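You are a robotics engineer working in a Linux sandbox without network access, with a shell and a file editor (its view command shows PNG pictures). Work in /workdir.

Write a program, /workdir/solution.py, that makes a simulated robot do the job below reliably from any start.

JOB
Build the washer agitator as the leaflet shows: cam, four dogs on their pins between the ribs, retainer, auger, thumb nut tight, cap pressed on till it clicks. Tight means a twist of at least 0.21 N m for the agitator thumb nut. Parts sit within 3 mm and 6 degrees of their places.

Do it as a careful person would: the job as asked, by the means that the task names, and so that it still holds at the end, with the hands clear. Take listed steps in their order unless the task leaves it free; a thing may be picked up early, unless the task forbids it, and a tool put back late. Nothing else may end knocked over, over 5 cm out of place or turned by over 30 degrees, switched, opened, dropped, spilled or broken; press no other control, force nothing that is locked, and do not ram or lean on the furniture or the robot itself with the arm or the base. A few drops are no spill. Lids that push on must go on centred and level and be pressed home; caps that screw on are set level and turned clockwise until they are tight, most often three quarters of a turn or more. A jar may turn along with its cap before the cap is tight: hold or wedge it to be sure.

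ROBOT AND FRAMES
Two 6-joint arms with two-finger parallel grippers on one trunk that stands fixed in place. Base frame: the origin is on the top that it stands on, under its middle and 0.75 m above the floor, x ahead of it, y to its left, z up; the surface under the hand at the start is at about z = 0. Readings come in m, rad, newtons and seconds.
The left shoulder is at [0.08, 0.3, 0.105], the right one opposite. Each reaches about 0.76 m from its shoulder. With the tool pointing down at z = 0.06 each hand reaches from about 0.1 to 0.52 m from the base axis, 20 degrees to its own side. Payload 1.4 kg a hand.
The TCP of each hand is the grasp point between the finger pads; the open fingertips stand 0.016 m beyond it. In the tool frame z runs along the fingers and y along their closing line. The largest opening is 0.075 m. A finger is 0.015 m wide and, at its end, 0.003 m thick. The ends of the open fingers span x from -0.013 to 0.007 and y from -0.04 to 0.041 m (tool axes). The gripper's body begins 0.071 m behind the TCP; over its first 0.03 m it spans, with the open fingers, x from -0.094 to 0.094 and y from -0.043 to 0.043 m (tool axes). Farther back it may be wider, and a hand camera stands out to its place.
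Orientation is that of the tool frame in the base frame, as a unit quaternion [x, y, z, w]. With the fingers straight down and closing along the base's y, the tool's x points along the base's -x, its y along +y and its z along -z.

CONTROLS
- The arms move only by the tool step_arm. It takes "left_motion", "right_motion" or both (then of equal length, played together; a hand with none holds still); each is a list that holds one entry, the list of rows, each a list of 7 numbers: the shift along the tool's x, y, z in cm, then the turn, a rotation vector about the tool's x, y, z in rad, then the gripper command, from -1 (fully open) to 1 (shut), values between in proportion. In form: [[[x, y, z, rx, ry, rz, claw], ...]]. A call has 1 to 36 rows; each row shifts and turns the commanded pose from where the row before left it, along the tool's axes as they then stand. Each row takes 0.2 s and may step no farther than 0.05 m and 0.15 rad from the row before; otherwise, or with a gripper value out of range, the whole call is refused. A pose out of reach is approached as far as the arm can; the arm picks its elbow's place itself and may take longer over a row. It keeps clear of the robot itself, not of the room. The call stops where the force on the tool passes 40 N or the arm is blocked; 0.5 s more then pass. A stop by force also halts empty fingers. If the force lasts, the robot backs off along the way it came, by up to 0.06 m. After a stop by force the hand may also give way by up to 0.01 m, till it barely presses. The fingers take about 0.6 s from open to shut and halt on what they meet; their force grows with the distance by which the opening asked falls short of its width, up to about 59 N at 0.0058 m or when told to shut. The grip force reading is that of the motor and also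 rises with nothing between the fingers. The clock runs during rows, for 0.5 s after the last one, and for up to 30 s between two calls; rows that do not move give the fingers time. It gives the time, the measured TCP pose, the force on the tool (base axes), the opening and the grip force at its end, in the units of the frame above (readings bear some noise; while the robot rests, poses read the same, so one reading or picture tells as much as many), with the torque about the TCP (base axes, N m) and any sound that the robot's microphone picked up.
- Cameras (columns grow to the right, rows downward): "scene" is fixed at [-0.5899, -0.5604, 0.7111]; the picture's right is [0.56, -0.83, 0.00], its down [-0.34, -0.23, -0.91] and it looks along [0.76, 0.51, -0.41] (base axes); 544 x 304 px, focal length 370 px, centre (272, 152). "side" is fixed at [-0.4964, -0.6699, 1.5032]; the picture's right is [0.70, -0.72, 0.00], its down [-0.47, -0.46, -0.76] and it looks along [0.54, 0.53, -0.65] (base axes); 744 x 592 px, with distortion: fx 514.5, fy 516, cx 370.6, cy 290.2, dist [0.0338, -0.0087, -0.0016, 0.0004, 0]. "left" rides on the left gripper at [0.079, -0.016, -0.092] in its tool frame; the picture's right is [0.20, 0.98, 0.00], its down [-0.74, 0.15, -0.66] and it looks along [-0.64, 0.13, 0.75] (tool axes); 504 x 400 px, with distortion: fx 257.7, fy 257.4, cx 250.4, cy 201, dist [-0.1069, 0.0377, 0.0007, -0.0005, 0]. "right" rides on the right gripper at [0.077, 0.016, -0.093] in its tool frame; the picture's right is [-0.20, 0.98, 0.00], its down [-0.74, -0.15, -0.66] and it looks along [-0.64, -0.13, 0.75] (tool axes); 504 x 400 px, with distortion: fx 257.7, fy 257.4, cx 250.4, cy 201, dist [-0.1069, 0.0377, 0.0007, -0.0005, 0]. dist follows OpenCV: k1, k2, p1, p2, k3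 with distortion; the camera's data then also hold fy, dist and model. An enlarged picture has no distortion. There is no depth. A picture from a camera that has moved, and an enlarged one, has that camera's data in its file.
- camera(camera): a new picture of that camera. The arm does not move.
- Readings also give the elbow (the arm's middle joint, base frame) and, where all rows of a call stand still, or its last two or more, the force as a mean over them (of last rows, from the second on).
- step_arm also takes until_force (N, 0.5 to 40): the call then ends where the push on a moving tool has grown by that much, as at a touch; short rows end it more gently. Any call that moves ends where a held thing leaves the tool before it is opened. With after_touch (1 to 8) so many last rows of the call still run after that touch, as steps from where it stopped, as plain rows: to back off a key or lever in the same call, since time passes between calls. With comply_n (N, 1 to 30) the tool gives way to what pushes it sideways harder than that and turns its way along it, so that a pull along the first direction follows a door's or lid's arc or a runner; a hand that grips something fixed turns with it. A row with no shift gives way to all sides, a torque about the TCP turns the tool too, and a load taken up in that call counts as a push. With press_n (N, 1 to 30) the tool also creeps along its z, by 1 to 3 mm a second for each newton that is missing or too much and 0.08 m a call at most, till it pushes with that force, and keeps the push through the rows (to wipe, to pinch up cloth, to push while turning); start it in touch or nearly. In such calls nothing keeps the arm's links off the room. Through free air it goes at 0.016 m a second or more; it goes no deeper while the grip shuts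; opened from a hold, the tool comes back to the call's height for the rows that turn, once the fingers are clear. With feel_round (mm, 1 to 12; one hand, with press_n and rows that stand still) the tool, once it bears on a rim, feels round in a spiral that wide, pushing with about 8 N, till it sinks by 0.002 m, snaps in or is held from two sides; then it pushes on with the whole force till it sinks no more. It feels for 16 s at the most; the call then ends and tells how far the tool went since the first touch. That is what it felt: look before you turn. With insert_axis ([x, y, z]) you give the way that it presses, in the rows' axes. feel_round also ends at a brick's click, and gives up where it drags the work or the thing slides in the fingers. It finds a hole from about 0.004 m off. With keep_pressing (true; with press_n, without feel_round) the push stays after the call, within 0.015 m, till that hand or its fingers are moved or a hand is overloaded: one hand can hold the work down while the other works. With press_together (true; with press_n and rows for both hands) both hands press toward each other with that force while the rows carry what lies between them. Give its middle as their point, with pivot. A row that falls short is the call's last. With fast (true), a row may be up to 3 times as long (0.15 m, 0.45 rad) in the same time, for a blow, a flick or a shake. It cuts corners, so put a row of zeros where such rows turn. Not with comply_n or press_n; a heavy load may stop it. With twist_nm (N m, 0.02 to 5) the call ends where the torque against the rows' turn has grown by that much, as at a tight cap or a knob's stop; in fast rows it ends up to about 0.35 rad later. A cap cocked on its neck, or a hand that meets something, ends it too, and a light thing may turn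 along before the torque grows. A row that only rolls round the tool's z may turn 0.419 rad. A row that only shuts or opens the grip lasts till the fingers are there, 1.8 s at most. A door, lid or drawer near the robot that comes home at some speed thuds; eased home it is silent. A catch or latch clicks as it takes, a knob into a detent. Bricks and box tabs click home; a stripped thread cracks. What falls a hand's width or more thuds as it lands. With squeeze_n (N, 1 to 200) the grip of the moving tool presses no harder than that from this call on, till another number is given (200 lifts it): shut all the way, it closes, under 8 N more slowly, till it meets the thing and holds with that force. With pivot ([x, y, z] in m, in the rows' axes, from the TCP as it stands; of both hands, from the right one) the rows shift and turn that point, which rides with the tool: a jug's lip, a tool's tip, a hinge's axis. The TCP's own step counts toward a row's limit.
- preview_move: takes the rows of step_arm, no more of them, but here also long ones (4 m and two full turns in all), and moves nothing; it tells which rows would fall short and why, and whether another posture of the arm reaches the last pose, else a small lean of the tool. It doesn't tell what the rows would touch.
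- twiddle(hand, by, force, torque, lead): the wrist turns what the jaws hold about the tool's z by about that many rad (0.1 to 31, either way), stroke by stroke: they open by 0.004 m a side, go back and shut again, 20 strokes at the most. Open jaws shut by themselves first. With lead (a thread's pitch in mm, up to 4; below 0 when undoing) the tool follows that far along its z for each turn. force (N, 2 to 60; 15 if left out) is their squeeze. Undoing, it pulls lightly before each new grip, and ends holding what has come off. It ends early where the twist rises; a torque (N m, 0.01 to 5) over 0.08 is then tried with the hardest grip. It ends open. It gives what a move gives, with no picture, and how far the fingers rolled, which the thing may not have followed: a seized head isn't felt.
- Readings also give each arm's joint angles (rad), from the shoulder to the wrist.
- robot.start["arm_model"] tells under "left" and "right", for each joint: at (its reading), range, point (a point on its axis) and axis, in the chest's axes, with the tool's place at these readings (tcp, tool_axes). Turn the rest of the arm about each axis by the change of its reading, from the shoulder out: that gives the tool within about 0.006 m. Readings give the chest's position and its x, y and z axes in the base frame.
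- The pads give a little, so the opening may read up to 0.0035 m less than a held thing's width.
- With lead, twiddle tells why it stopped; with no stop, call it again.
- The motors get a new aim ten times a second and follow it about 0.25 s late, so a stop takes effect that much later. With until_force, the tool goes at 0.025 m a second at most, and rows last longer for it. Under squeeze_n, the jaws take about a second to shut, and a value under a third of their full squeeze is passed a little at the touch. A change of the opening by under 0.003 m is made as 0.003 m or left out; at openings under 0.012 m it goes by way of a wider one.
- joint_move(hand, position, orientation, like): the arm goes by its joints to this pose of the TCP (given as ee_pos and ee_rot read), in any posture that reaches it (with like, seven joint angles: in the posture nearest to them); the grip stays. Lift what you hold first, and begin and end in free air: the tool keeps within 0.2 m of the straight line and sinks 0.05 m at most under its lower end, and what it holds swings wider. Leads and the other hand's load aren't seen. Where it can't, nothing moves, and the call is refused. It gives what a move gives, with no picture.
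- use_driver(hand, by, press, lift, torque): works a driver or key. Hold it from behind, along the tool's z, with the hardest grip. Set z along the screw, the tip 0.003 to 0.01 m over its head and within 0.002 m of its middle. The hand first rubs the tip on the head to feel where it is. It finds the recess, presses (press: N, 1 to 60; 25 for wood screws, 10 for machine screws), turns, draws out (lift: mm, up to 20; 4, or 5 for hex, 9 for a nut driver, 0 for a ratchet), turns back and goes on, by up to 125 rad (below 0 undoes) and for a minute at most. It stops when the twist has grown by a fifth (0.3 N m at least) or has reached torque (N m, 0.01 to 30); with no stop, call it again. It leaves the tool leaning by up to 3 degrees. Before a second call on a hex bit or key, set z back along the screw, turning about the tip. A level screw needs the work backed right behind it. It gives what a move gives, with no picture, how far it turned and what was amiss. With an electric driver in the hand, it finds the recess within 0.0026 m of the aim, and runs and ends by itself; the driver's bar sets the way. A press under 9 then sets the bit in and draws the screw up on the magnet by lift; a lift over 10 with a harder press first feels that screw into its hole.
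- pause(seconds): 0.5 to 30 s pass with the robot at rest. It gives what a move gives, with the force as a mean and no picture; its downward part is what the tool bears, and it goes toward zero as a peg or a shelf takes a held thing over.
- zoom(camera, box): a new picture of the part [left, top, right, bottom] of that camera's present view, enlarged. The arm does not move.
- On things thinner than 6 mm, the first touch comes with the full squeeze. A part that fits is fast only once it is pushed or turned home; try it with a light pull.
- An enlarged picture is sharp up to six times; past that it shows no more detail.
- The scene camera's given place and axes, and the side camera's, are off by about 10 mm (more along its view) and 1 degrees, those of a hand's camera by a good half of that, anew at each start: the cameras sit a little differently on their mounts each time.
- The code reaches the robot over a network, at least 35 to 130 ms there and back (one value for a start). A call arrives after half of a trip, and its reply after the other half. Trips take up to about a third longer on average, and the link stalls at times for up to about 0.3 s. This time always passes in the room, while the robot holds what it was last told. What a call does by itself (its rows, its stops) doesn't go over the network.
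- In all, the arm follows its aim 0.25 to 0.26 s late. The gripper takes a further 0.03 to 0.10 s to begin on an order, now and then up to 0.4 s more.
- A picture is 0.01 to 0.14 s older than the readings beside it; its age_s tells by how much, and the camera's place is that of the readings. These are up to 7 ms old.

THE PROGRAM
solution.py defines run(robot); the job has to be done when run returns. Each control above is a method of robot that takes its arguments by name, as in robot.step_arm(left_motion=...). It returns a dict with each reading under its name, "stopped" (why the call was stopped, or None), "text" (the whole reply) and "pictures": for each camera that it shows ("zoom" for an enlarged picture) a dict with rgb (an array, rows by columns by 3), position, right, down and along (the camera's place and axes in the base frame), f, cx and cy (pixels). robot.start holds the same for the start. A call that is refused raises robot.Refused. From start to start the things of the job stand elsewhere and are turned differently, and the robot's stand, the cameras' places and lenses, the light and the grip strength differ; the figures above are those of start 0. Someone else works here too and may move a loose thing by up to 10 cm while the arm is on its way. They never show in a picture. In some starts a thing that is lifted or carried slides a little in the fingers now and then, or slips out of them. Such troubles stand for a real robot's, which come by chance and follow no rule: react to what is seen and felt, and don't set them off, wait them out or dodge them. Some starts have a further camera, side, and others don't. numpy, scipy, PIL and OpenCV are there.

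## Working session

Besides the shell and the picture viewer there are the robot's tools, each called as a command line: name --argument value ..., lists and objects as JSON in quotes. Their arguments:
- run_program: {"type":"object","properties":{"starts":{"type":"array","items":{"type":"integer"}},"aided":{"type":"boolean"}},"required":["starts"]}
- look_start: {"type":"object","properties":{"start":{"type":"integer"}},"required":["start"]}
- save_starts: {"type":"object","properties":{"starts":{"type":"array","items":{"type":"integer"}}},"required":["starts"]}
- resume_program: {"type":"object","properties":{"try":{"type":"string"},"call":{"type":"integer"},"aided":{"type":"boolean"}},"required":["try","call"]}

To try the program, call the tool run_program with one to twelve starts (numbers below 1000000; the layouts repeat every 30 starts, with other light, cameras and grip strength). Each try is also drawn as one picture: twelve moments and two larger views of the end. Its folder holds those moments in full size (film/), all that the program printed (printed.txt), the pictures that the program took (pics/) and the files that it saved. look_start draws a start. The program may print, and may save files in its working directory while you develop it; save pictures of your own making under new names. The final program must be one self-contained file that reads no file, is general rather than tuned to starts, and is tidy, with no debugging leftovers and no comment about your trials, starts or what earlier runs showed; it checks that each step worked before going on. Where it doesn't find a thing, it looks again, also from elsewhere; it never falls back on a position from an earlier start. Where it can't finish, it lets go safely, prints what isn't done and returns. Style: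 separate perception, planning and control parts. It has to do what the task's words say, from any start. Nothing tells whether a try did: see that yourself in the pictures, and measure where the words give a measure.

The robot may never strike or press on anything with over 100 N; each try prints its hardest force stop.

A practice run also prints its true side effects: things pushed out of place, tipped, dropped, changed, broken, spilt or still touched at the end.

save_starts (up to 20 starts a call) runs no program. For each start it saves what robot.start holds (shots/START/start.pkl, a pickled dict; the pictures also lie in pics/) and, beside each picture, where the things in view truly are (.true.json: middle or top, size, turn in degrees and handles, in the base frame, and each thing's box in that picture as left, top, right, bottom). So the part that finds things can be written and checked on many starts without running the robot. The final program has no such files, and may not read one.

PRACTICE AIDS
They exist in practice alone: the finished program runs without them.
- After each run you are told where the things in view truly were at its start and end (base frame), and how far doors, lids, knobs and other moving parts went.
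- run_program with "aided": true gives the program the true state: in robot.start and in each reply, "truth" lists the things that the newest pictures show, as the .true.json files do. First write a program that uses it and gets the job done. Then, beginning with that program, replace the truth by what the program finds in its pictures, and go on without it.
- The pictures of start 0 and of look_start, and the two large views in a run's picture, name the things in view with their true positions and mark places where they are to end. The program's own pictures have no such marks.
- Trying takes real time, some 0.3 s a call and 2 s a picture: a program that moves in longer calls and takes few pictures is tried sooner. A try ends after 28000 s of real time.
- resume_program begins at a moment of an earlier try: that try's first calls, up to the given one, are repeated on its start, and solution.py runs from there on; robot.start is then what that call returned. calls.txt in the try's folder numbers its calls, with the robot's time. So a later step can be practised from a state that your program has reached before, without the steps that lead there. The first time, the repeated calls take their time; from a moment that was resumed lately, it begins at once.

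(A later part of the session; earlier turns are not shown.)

View /workdir/tmp/a.png

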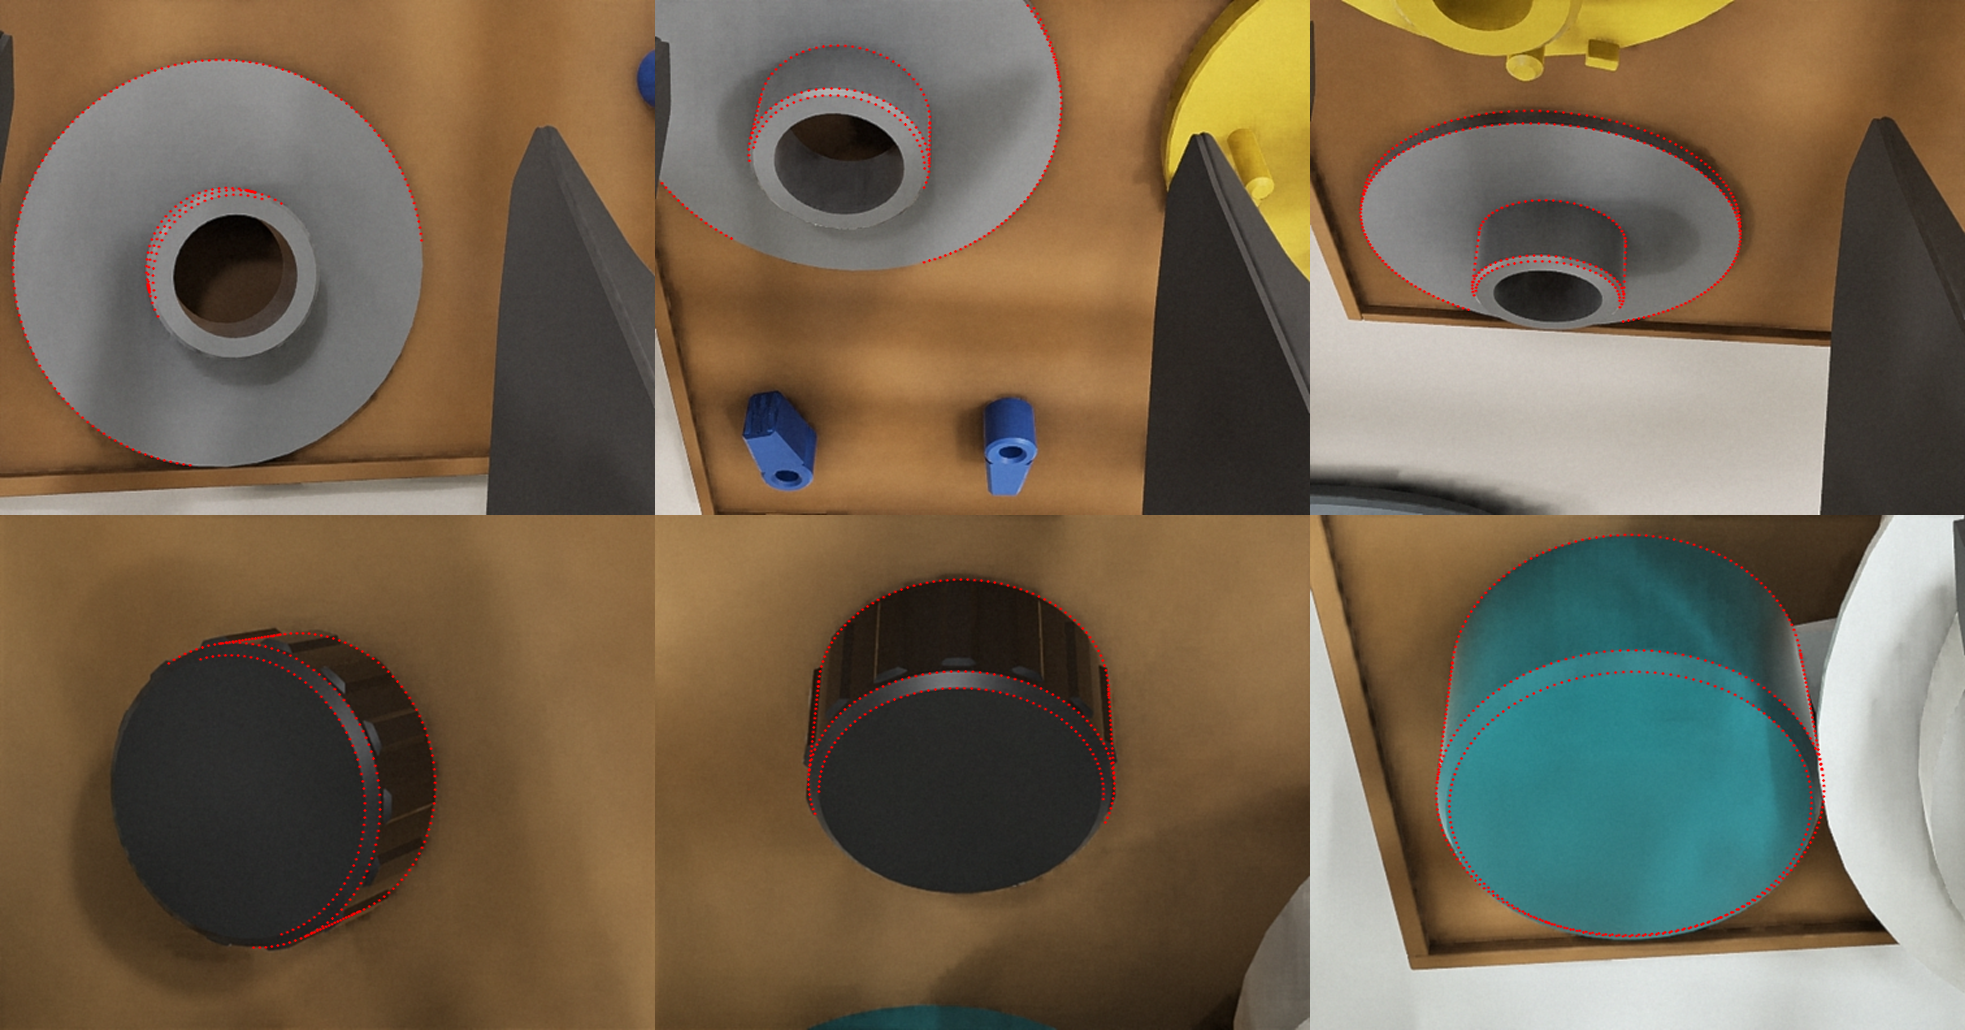

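```bash
cd /workdir; ls; wc -l dev/*.py; cat dev/lib.py
```

```text
dev
pics
runs
shots
solution.py
start0
tmp
   17 dev/collect.py
   72 dev/dims.py
   63 dev/fingerfit.py
  142 dev/fit.py
   40 dev/kin.py
   18 dev/layouts.py
   74 dev/lib.py
   44 dev/models.py
   13 dev/mont.py
   19 dev/rect.py
  502 total
import numpy as np, pickle, cv2, sys
from scipy.spatial.transform import Rotation as Rot
from kin import Kin
def pose(r,h):
    T=np.eye(4);T[:3,:3]=Rot.from_quat(r[h+'_ee_rot']).as_matrix();T[:3,3]=r[h+'_ee_pos'];return T
def tool(p,yaw=0,pitch=0,roll=0):
    """yaw: heading of the fingers' forward (-x) side; pitch: fingers lean forward (camera goes under)"""
    T=np.eye(4);T[:3,:3]=Rot.from_euler('ZYX',[yaw,-pitch,roll],degrees=True).as_matrix()@np.diag([-1,1,-1.]);T[:3,3]=p;return T
def project(pic,P):
    P=np.atleast_2d(P)-pic['position'];R=np.array([pic['right'],pic['down'],pic['along']])
    c=P@R.T;x=c[:,0]/c[:,2];y=c[:,1]/c[:,2]
    if 'dist' in pic:
        k1,k2,p1,p2,k3=pic['dist'];r2=x*x+y*y;g=1+k1*r2+k2*r2*r2+k3*r2**3
        x,y=x*g+2*p1*x*y+p2*(r2+2*x*x),y*g+p1*(r2+2*y*y)+2*p2*x*y
    return np.c_[pic['f']*x+pic['cx'],pic.get('fy',pic['f'])*y+pic['cy']]
class Bot:
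    def __init__(s,robot):
        s.r=robot;s.last=robot.start;s.cmd={h:pose(s.last,h) for h in('left','right')}
        s.grip={h:1-2*s.last[h+'_opening']/0.075 for h in('left','right')};s.log=[];s.cam={};s.n=0
        s.grip={h:float(np.clip(g,-1,1)) for h,g in s.grip.items()}
        for h in('left','right'):
            p=robot.start.get('pictures',{}).get(h)
            if p is None: p=s.call('camera',camera=h)['pictures'][h]
            T=pose(s.last,h);s.cam[h]=dict(p);s.cam[h].pop('rgb')
            s.cam[h]['position']=T[:3,:3].T@(p['position']-T[:3,3])
            for k in('right','down','along'):s.cam[h][k]=T[:3,:3].T@p[k]
    def call(s,name,**k):
        r=getattr(s.r,name)(**k);s.n+=1
        if 'left_ee_pos' in r:s.last=r
        s.log.append((name,k,r,{h:s.cmd[h].copy() for h in s.cmd}));return r
    def save(s):pickle.dump((s.r.start,s.log),open('log.pkl','wb'))
    def T(s,h):return pose(s.last,h)
    def show(s,tag,h):
        r=s.last;T=s.T(h);C=s.cmd[h]
        print(s.n,tag,h,r['time_s'],np.round(T[:3,3]*1e3,1),'err',np.round((T[:3,3]-C[:3,3])*1e3,1),np.round(Rot.from_matrix(T[:3,:3]@C[:3,:3].T).as_rotvec(degrees=True),1),'F',r[h+'_force'],'op',r[h+'_opening'],r[h+'_gripper_force'],r['stopped'] or '')
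    def rows(s,A,B,g,step=0.03,turn=0.14):
        rv=Rot.from_matrix(A[:3,:3].T@B[:3,:3]).as_rotvec();d=B[:3,3]-A[:3,3]
        n=max(1,int(np.ceil(max(np.linalg.norm(d)/step,np.linalg.norm(rv)/turn))));out=[]
        for i in range(n):
            R=A[:3,:3]@Rot.from_rotvec(rv*i/n).as_matrix()
            out.append([*(R.T@d/n*100),*(rv/n),g])
        return [[float(x) for x in r] for r in out]
    def move(s,h,*Ts,g=None,step=0.03,turn=0.14,hold=0,**k):
        if g is not None:s.grip[h]=g
        rows=[];A=s.cmd[h]
        for B in Ts:rows+=s.rows(A,B,s.grip[h],step,turn);A=B
        rows+=[[0,0,0,0,0,0,s.grip[h]]]*hold
        s.cmd[h]=A.copy()
        for i in range(0,len(rows),36):
            r=s.call('step_arm',**{h+'_motion':[rows[i:i+36]]},**k)
            if r['stopped']:break
        return r
    def shift(s,h,d,**k):
        T=s.cmd[h].copy();T[:3,3]+=d;return s.move(h,T,**k)
    def jmove(s,h,T):
        s.cmd[h]=T.copy()
        return s.call('joint_move',hand=h,position=[float(x) for x in T[:3,3]],orientation=[float(x) for x in Rot.from_matrix(T[:3,:3]).as_quat()])
    def setgrip(s,h,g,**k):
        s.grip[h]=g;return s.call('step_arm',**{h+'_motion':[[[0,0,0,0,0,0,g]]]},**k)
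    def camnow(s,h):
        if h not in s.cam:return s.r.start['pictures'][h]
        c=dict(s.cam[h]);T=s.T(h);c['position']=T[:3,:3]@c['position']+T[:3,3]
        for k in('right','down','along'):c[k]=T[:3,:3]@c[k]
        return c
    def pic(s,h):return s.call('camera',camera=h)['pictures'][h]
    def zoom(s,h,P,rad):
        c=s.camnow(h);u,v=project(c,P)[0];d=(np.array(P)-c['position'])@c['along'];W,H=(504,400) if h in s.cam else c['rgb'].shape[1::-1]
        hh=min(max(rad*c['f']/d,H/12),H/2);hw=hh*W/H
        u=np.clip(u,hw,W-hw);v=np.clip(v,hh,H-hh)
        return s.call('zoom',camera=h,box=[float(u-hw),float(v-hh),float(u+hw),float(v+hh)])['pictures']['zoom']
def aim(b,h,P,dist,yaw,pitch):
    """tool pose whose camera looks at P from dist"""
    T=tool([0,0,0],yaw,pitch);c=b.cam[h];R=T[:3,:3]
    T[:3,3]=np.array(P)-R@c['along']*dist-R@c['position'];return T
```

```bash
cd /workdir; cat dev/kin.py; cat dev/fit.py
```

```text
import numpy as np
from scipy.spatial.transform import Rotation as Rot
IDX=[0,1,3,4,5,6]
def skew(v):return np.array([[0,-v[2],v[1]],[v[2],0,-v[0]],[-v[1],v[0],0]])
def logR(R):return Rot.from_matrix(R).as_rotvec()
class Kin:
    def __init__(s,start,hand):
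        m=start['arm_model'][hand]
        s.at=np.array(m['at'])[IDX]; s.rng=np.array(m['range'])[IDX]
        s.c=np.array(start['chest position'])
        s.pt=np.array(m['point'])[IDX]+s.c; s.ax=np.array(m['axis'])[IDX]; s.ax/=np.linalg.norm(s.ax,axis=1)[:,None]
        s.T0=np.eye(4); s.T0[:3,:3]=Rot.from_matrix(np.array(m['tool_axes']).T).as_matrix(); s.T0[:3,3]=np.array(m['tcp'])+s.c
        s.K=np.array([skew(a) for a in s.ax]);s.K2=s.K@s.K
    def chain(s,q):
        d=(q-s.at)[:,None,None];Rs=np.eye(3)+np.sin(d)*s.K+(1-np.cos(d))*s.K2
        R=np.eye(3);t=np.zeros(3);pts=np.empty((6,3));axs=np.empty((6,3))
        for i in range(6):
            pts[i]=R@s.pt[i]+t;axs[i]=R@s.ax[i];R=R@Rs[i];t=pts[i]-R@s.pt[i]
        T=np.eye(4);T[:3,:3]=R@s.T0[:3,:3];T[:3,3]=R@s.T0[:3,3]+t
        return T,pts,axs
    def fk(s,q):return s.chain(q)[0]
    def ik(s,T,q0=None):
        q=s.at.copy() if q0 is None else q0.copy()
        for it in range(30):
            F,pts,axs=s.chain(q);e=np.r_[T[:3,3]-F[:3,3],0.2*logR(T[:3,:3]@F[:3,:3].T)]
            if np.abs(e).max()<2e-5:break
            J=np.vstack([np.cross(axs,F[:3,3]-pts).T,0.2*axs.T]);dq=np.linalg.solve(J.T@J+1e-5*np.eye(6),J.T@e)
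            q=q+dq*min(1,0.5/np.abs(dq).max())
        margin=np.minimum(q-s.rng[:,0],s.rng[:,1]-q).min() if np.abs(e).max()<1e-3 else -1
        return q,margin
def hand_points(hand,opening=0.075):
    o=opening*500;P=[]
    for sg in(-1,1):
        for x,z,t in[(7,16,3),(-5,16,3),(7,3,5),(-15,3,5),(7,-10,7),(-25,-10,7),(7,-25,12),(-16,-25,12),(-40,-25,12),(7,-40,17),(-25,-40,17),(-57,-40,17),(7,-55,22),(-25,-55,22),(-60,-55,22),(-94,-55,22)]:
            P+=[(x,sg*o,z),(x,sg*(o+t),z)]
    P+=[(x,y,z) for x in(-94,-60,-25,10) for y in(-43,-21,0,21,43) for z in(-60,-85)]
    P+=[(-44+30*np.cos(a),30*np.sin(a),z) for a in np.arange(8)*np.pi/4 for z in(-110,-140,-170,-200)]
    cy=-18 if hand=='left' else 18
    P+=[(88+dx,cy+dy,-102+dz) for dx,dy,dz in[(22,0,0),(-22,0,0),(0,18,0),(0,-18,0),(0,0,22),(0,0,-22),(12,14,12),(12,-14,12),(-12,14,12),(-12,-14,12)]]+[(30,cy/2,-112),(55,cy/2,-108)]
    return np.array(P)*1e-3
import numpy as np, cv2
from scipy.spatial.transform import Rotation as Rot
MM=1e-3
def inv(T):
    I=np.eye(4);I[:3,:3]=T[:3,:3].T;I[:3,3]=-T[:3,:3].T@T[:3,3];return I
def apply(T,P):return np.asarray(P)@T[:3,:3].T+T[:3,3]
def frame(p=(0,0,0),rv=(0,0,0)):
    T=np.eye(4);T[:3,:3]=Rot.from_rotvec(rv).as_matrix();T[:3,3]=p;return T
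def unit(v):return v/np.maximum(np.linalg.norm(v,axis=-1,keepdims=True),1e-12)

class Lathe:
    def __init__(s,profile,centre=(0,0),skip=()):
        s.profile=np.array(profile,float)*MM;s.centre=np.array([*centre,0.])*MM;s.skip=skip
        s.res=0.1*MM;s.z0=s.profile[:,1].min()
        px=(s.profile-[0,s.z0])/s.res
        s.map=np.zeros((int(px[:,1].max())+3,int(px[:,0].max())+3),np.uint8)
        cv2.fillPoly(s.map,[np.round(px+[0,1]).astype(np.int32)],1)
        s.map=cv2.erode(s.map,np.ones((3,3),np.uint8))
    def inside(s,P):
        Q=P-s.centre
        i=np.clip(np.round((Q[...,2]-s.z0)/s.res)+1,0,s.map.shape[0]-1).astype(int)
        j=np.clip(np.round(np.hypot(Q[...,0],Q[...,1])/s.res),0,s.map.shape[1]-1).astype(int)
        return s.map[i,j]>0
    def edges(s,eye,gap):
        P=[];D=[];K=[];e=eye-s.centre
        for k,(r,z) in enumerate(s.profile):
            if r>0 and k not in s.skip:
                a=np.linspace(0,2*np.pi,max(12,int(2*np.pi*r/gap)),endpoint=False)
                P.append(np.c_[r*np.cos(a),r*np.sin(a),np.full(len(a),z)]);D.append(np.c_[-np.sin(a),np.cos(a),0*a]);K+=[k]*len(a)
        for k,((r0,z0),(r1,z1)) in enumerate(zip(s.profile[:-1],s.profile[1:])):
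            if z1-z0<1.5*MM or min(r0,r1)<=0:continue
            c=(r0+(r1-r0)*(e[2]-z0)/(z1-z0))/max(np.hypot(e[0],e[1]),1e-9)
            if abs(c)>=1:continue
            for sg in(-1,1):
                a=np.arctan2(e[1],e[0])+sg*np.arccos(c);u=np.array([np.cos(a),np.sin(a)])
                p,d=segment(np.r_[r0*u,z0],np.r_[r1*u,z1],gap);P.append(p);D.append(d);K+=[100+k]*len(p)
        return np.vstack(P)+s.centre,np.vstack(D),np.array(K)
def segment(a,b,gap):
    n=max(1,int(np.linalg.norm(b-a)/gap));t=(np.arange(n)+.5)[:,None]/n
    return a+t*(b-a),np.tile(unit(b-a),(n,1))
class Block:
    """convex solid between two counter-clockwise polygons (same corner count)"""
    def __init__(s,low,high,skip=()):
        s.low=np.array(low,float)*MM;s.high=np.array(high,float)*MM;s.skip=skip
        from scipy.spatial import ConvexHull
        s.planes=np.unique(np.round(ConvexHull(np.vstack([s.low,s.high])).equations,7),axis=0)
    def inside(s,P):return np.all(P@s.planes[:,:3].T+s.planes[:,3]<-0.1*MM,axis=-1)
    def edges(s,eye,gap):
        P=[];D=[];K=[];n=len(s.low)
        for i in range(n):
            for k,(a,b) in enumerate([(s.low[i],s.low[(i+1)%n]),(s.high[i],s.high[(i+1)%n]),(s.low[i],s.high[i])]):
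                if k*n+i in s.skip or np.linalg.norm(a-b)<1.2*MM:continue
                p,d=segment(a,b,gap);P.append(p);D.append(d);K+=[k*n+i]*len(p)
        return np.vstack(P),np.vstack(D),np.array(K)
class Shape:
    def __init__(s,solids):s.solids=solids
    def inside(s,P):
        m=np.zeros(P.shape[:-1],bool)
        for b in s.solids:m|=b.inside(P)
        return m
    def edges(s,eye,gap):
        E=[b.edges(eye,gap) for b in s.solids]
        P=np.vstack([e[0] for e in E]);D=np.vstack([e[1] for e in E]);K=np.concatenate([e[2]+1000*i for i,e in enumerate(E)])
        return P,D,K
STEPS=np.r_[0.3,0.6,1,1.5,np.arange(2,20,1),np.arange(20,120,2)]*MM
def hidden(shape,P,eye):
    return shape.inside(P[:,None]+unit(eye-P)[:,None]*STEPS[:,None]).any(1)

class View:
    def __init__(s,pic):
        rgb=pic['rgb'];s.f=pic['f'];s.c=np.array([pic['cx'],pic['cy']])-.5
        if 'dist' in pic:
            K=np.array([[pic['f'],0,s.c[0]],[0,pic['fy'],s.c[1]],[0,0,1]]);N=K.copy();N[1,1]=s.f
            rgb=cv2.undistort(rgb,K,np.array(pic['dist']),None,N)
        s.rgb=rgb;s.lab=cv2.cvtColor(rgb.astype(np.float32)/255,cv2.COLOR_RGB2Lab)
        s.size=np.array(rgb.shape[1::-1])
        s.T=np.eye(4);s.T[:3,:3]=Rot.from_matrix(np.array([pic['right'],pic['down'],pic['along']]).T).as_matrix();s.T[:3,3]=pic['position']
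    def px(s,C):return s.f*C[...,:2]/C[...,2:]+s.c
    def ray(s,uv):
        uv=np.asarray(uv,float);return np.concatenate([(uv-s.c)/s.f,np.ones(uv.shape[:-1]+(1,))],-1)
    def profiles(s,uv,n,reach,blur=1.0):
        t=np.arange(-reach-3,reach+4.);tan=n[:,::-1]*[1,-1];acc=0
        for o in(-1.5,0,1.5):
            q=(uv[:,None]+t[:,None]*n[:,None]+o*tan[:,None]).astype(np.float32)
            acc=acc+cv2.remap(s.lab,q[...,0],q[...,1],cv2.INTER_LINEAR,borderMode=cv2.BORDER_REPLICATE)/3
        from scipy.ndimage import gaussian_filter1d
        return np.linalg.norm(gaussian_filter1d(acc,blur,axis=1,order=1),axis=2)[:,2:-2]
def samples(view,shape,T,others=(),gap_px=5):
    """visible edge samples of a shape at pose T (camera frame)"""
    eye=inv(T)[:3,3];gap=gap_px*np.linalg.norm(eye)/view.f
    P,D,K=shape.edges(eye,gap);C=apply(T,P);uv=view.px(C)
    ok=(C[:,2]>0.02)&np.all((uv>3)&(uv<view.size-4),1);P,D,K=P[ok],D[ok],K[ok]
    ok=~hidden(shape,P,eye);P,D,K=P[ok],D[ok],K[ok]
    for sh,To in others:
        ok=~hidden(sh,apply(inv(To)@T,P),inv(To)[:3,3]);P,D,K=P[ok],D[ok],K[ok]
    return P,D,K
def normals(view,T,P,D):
    C=apply(T,P);uv=view.px(C);t=unit(view.px(apply(T,P+1e-4*D))-uv);return C,uv,t[:,::-1]*[1,-1]
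def match(view,uv,n,sig):
    reach=int(np.ceil(2.5*sig+1));g=view.profiles(uv,n,reach,blur=max(0.8,sig/6))
    a,b,c=g[:,:-2],g[:,1:-1],g[:,2:];peak=(b>a)&(b>=c)
    off=np.arange(-reach,reach+1)+np.where(peak,0.5*(a-c)/np.minimum(a-2*b+c,-1e-6),0)
    st=b*b/(b*b+1.5**2)*peak
    sc=st*np.exp(-0.5*(off/sig)**2);j=sc.argmax(1);i=np.arange(len(uv))
    return off[i,j],st[i,j]
def jac(view,T,C,n):
    """pixel shift along n per (translation in camera axes, rotation about the origin of T in camera axes)"""
    g=view.f/C[:,2:]*np.c_[n,-(n*C[:,:2]).sum(1)/C[:,2]]
    return np.c_[g,np.cross(C-T[:3,3],g)]
def bump(T,x):
    U=T.copy();U[:3,:3]=Rot.from_rotvec(x[3:]).as_matrix()@T[:3,:3];U[:3,3]+=x[:3];return U
def diff(T,T0):return np.r_[T[:3,3]-T0[:3,3],Rot.from_matrix(T[:3,:3]@T0[:3,:3].T).as_rotvec()]
def refine(view,shape,T,sigs=(8,6,4,3,2,1.5,1,1),others=(),sd=(.01,.1)):
    T0=T.copy();W=np.diag([sd[0]**-2]*3+[sd[1]**-2]*3)
    for sig in sigs:
        P,D,K=samples(view,shape,T,others)
        C,uv,n=normals(view,T,P,D);off,st=match(view,uv,n,sig);J=jac(view,T,C,n);x=np.zeros(6);d0=diff(T,T0)
        for it in range(4):
            r=off-J@x;w=st/(1+(r/(0.5*sig))**2)**2/(sig*sig)/3
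            x=np.linalg.solve(J.T@(w[:,None]*J)+W,J.T@(w*off)-W@d0)
        T=bump(T,x)
    return T,dict(r=off-J@x,st=st,K=K,H=J.T@(w[:,None]*J),uv=uv,n=n,score=float(np.mean(st*(np.abs(off-J@x)<1.2))))
def slide(view,shape,T,span=40,scales=(1,),others=()):
    """best image shift and scale by oriented edge correlation"""
    from scipy.signal import fftconvolve
    lab=cv2.GaussianBlur(view.lab,(0,0),1.5);gx=cv2.Sobel(lab,-1,1,0)/8;gy=cv2.Sobel(lab,-1,0,1)/8
    xx,yy,xy=(gx*gx).sum(2),(gy*gy).sum(2),(gx*gy).sum(2);m=xx+yy+1.0
    F=cv2.GaussianBlur(np.dstack([(xx-yy)/m,2*xy/m]),(0,0),1.0);F=cv2.copyMakeBorder(F,span,span,span,span,cv2.BORDER_CONSTANT)
    best=None
    for sc in scales:
        U=T.copy();U[:3,3]/=sc;P,D,K=samples(view,shape,U,others);C,uv,n=normals(view,U,P,D);S=0
        for (u,v),(a,b) in zip(np.round(uv).astype(int),n):S=S+F[v:v+2*span+1,u:u+2*span+1]@np.float32([a*a-b*b,2*a*b])
        j,i=np.unravel_index(S.argmax(),S.shape);val=S.max()/len(uv)
        if best is None or val>best[0]:
            c=view.px(U[:3,3]);a=unit(view.ray(c));b=unit(view.ray(c+[i-span,j-span]));best=(val,frame(rv=np.cross(a,b))@U)
    return best[1],best[0]
def draw(view,items,scale=2):
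    im=cv2.resize(view.rgb,None,fx=scale,fy=scale,interpolation=cv2.INTER_CUBIC)
    for shape,T,others in items:
        P,D,K=samples(view,shape,T,others);uv=view.px(apply(T,P))
        for u in (uv+.5)*scale-.5:cv2.circle(im,tuple(np.round(u*16).astype(int)),12,(255,0,0),-1,cv2.LINE_AA,4)
    return im
```

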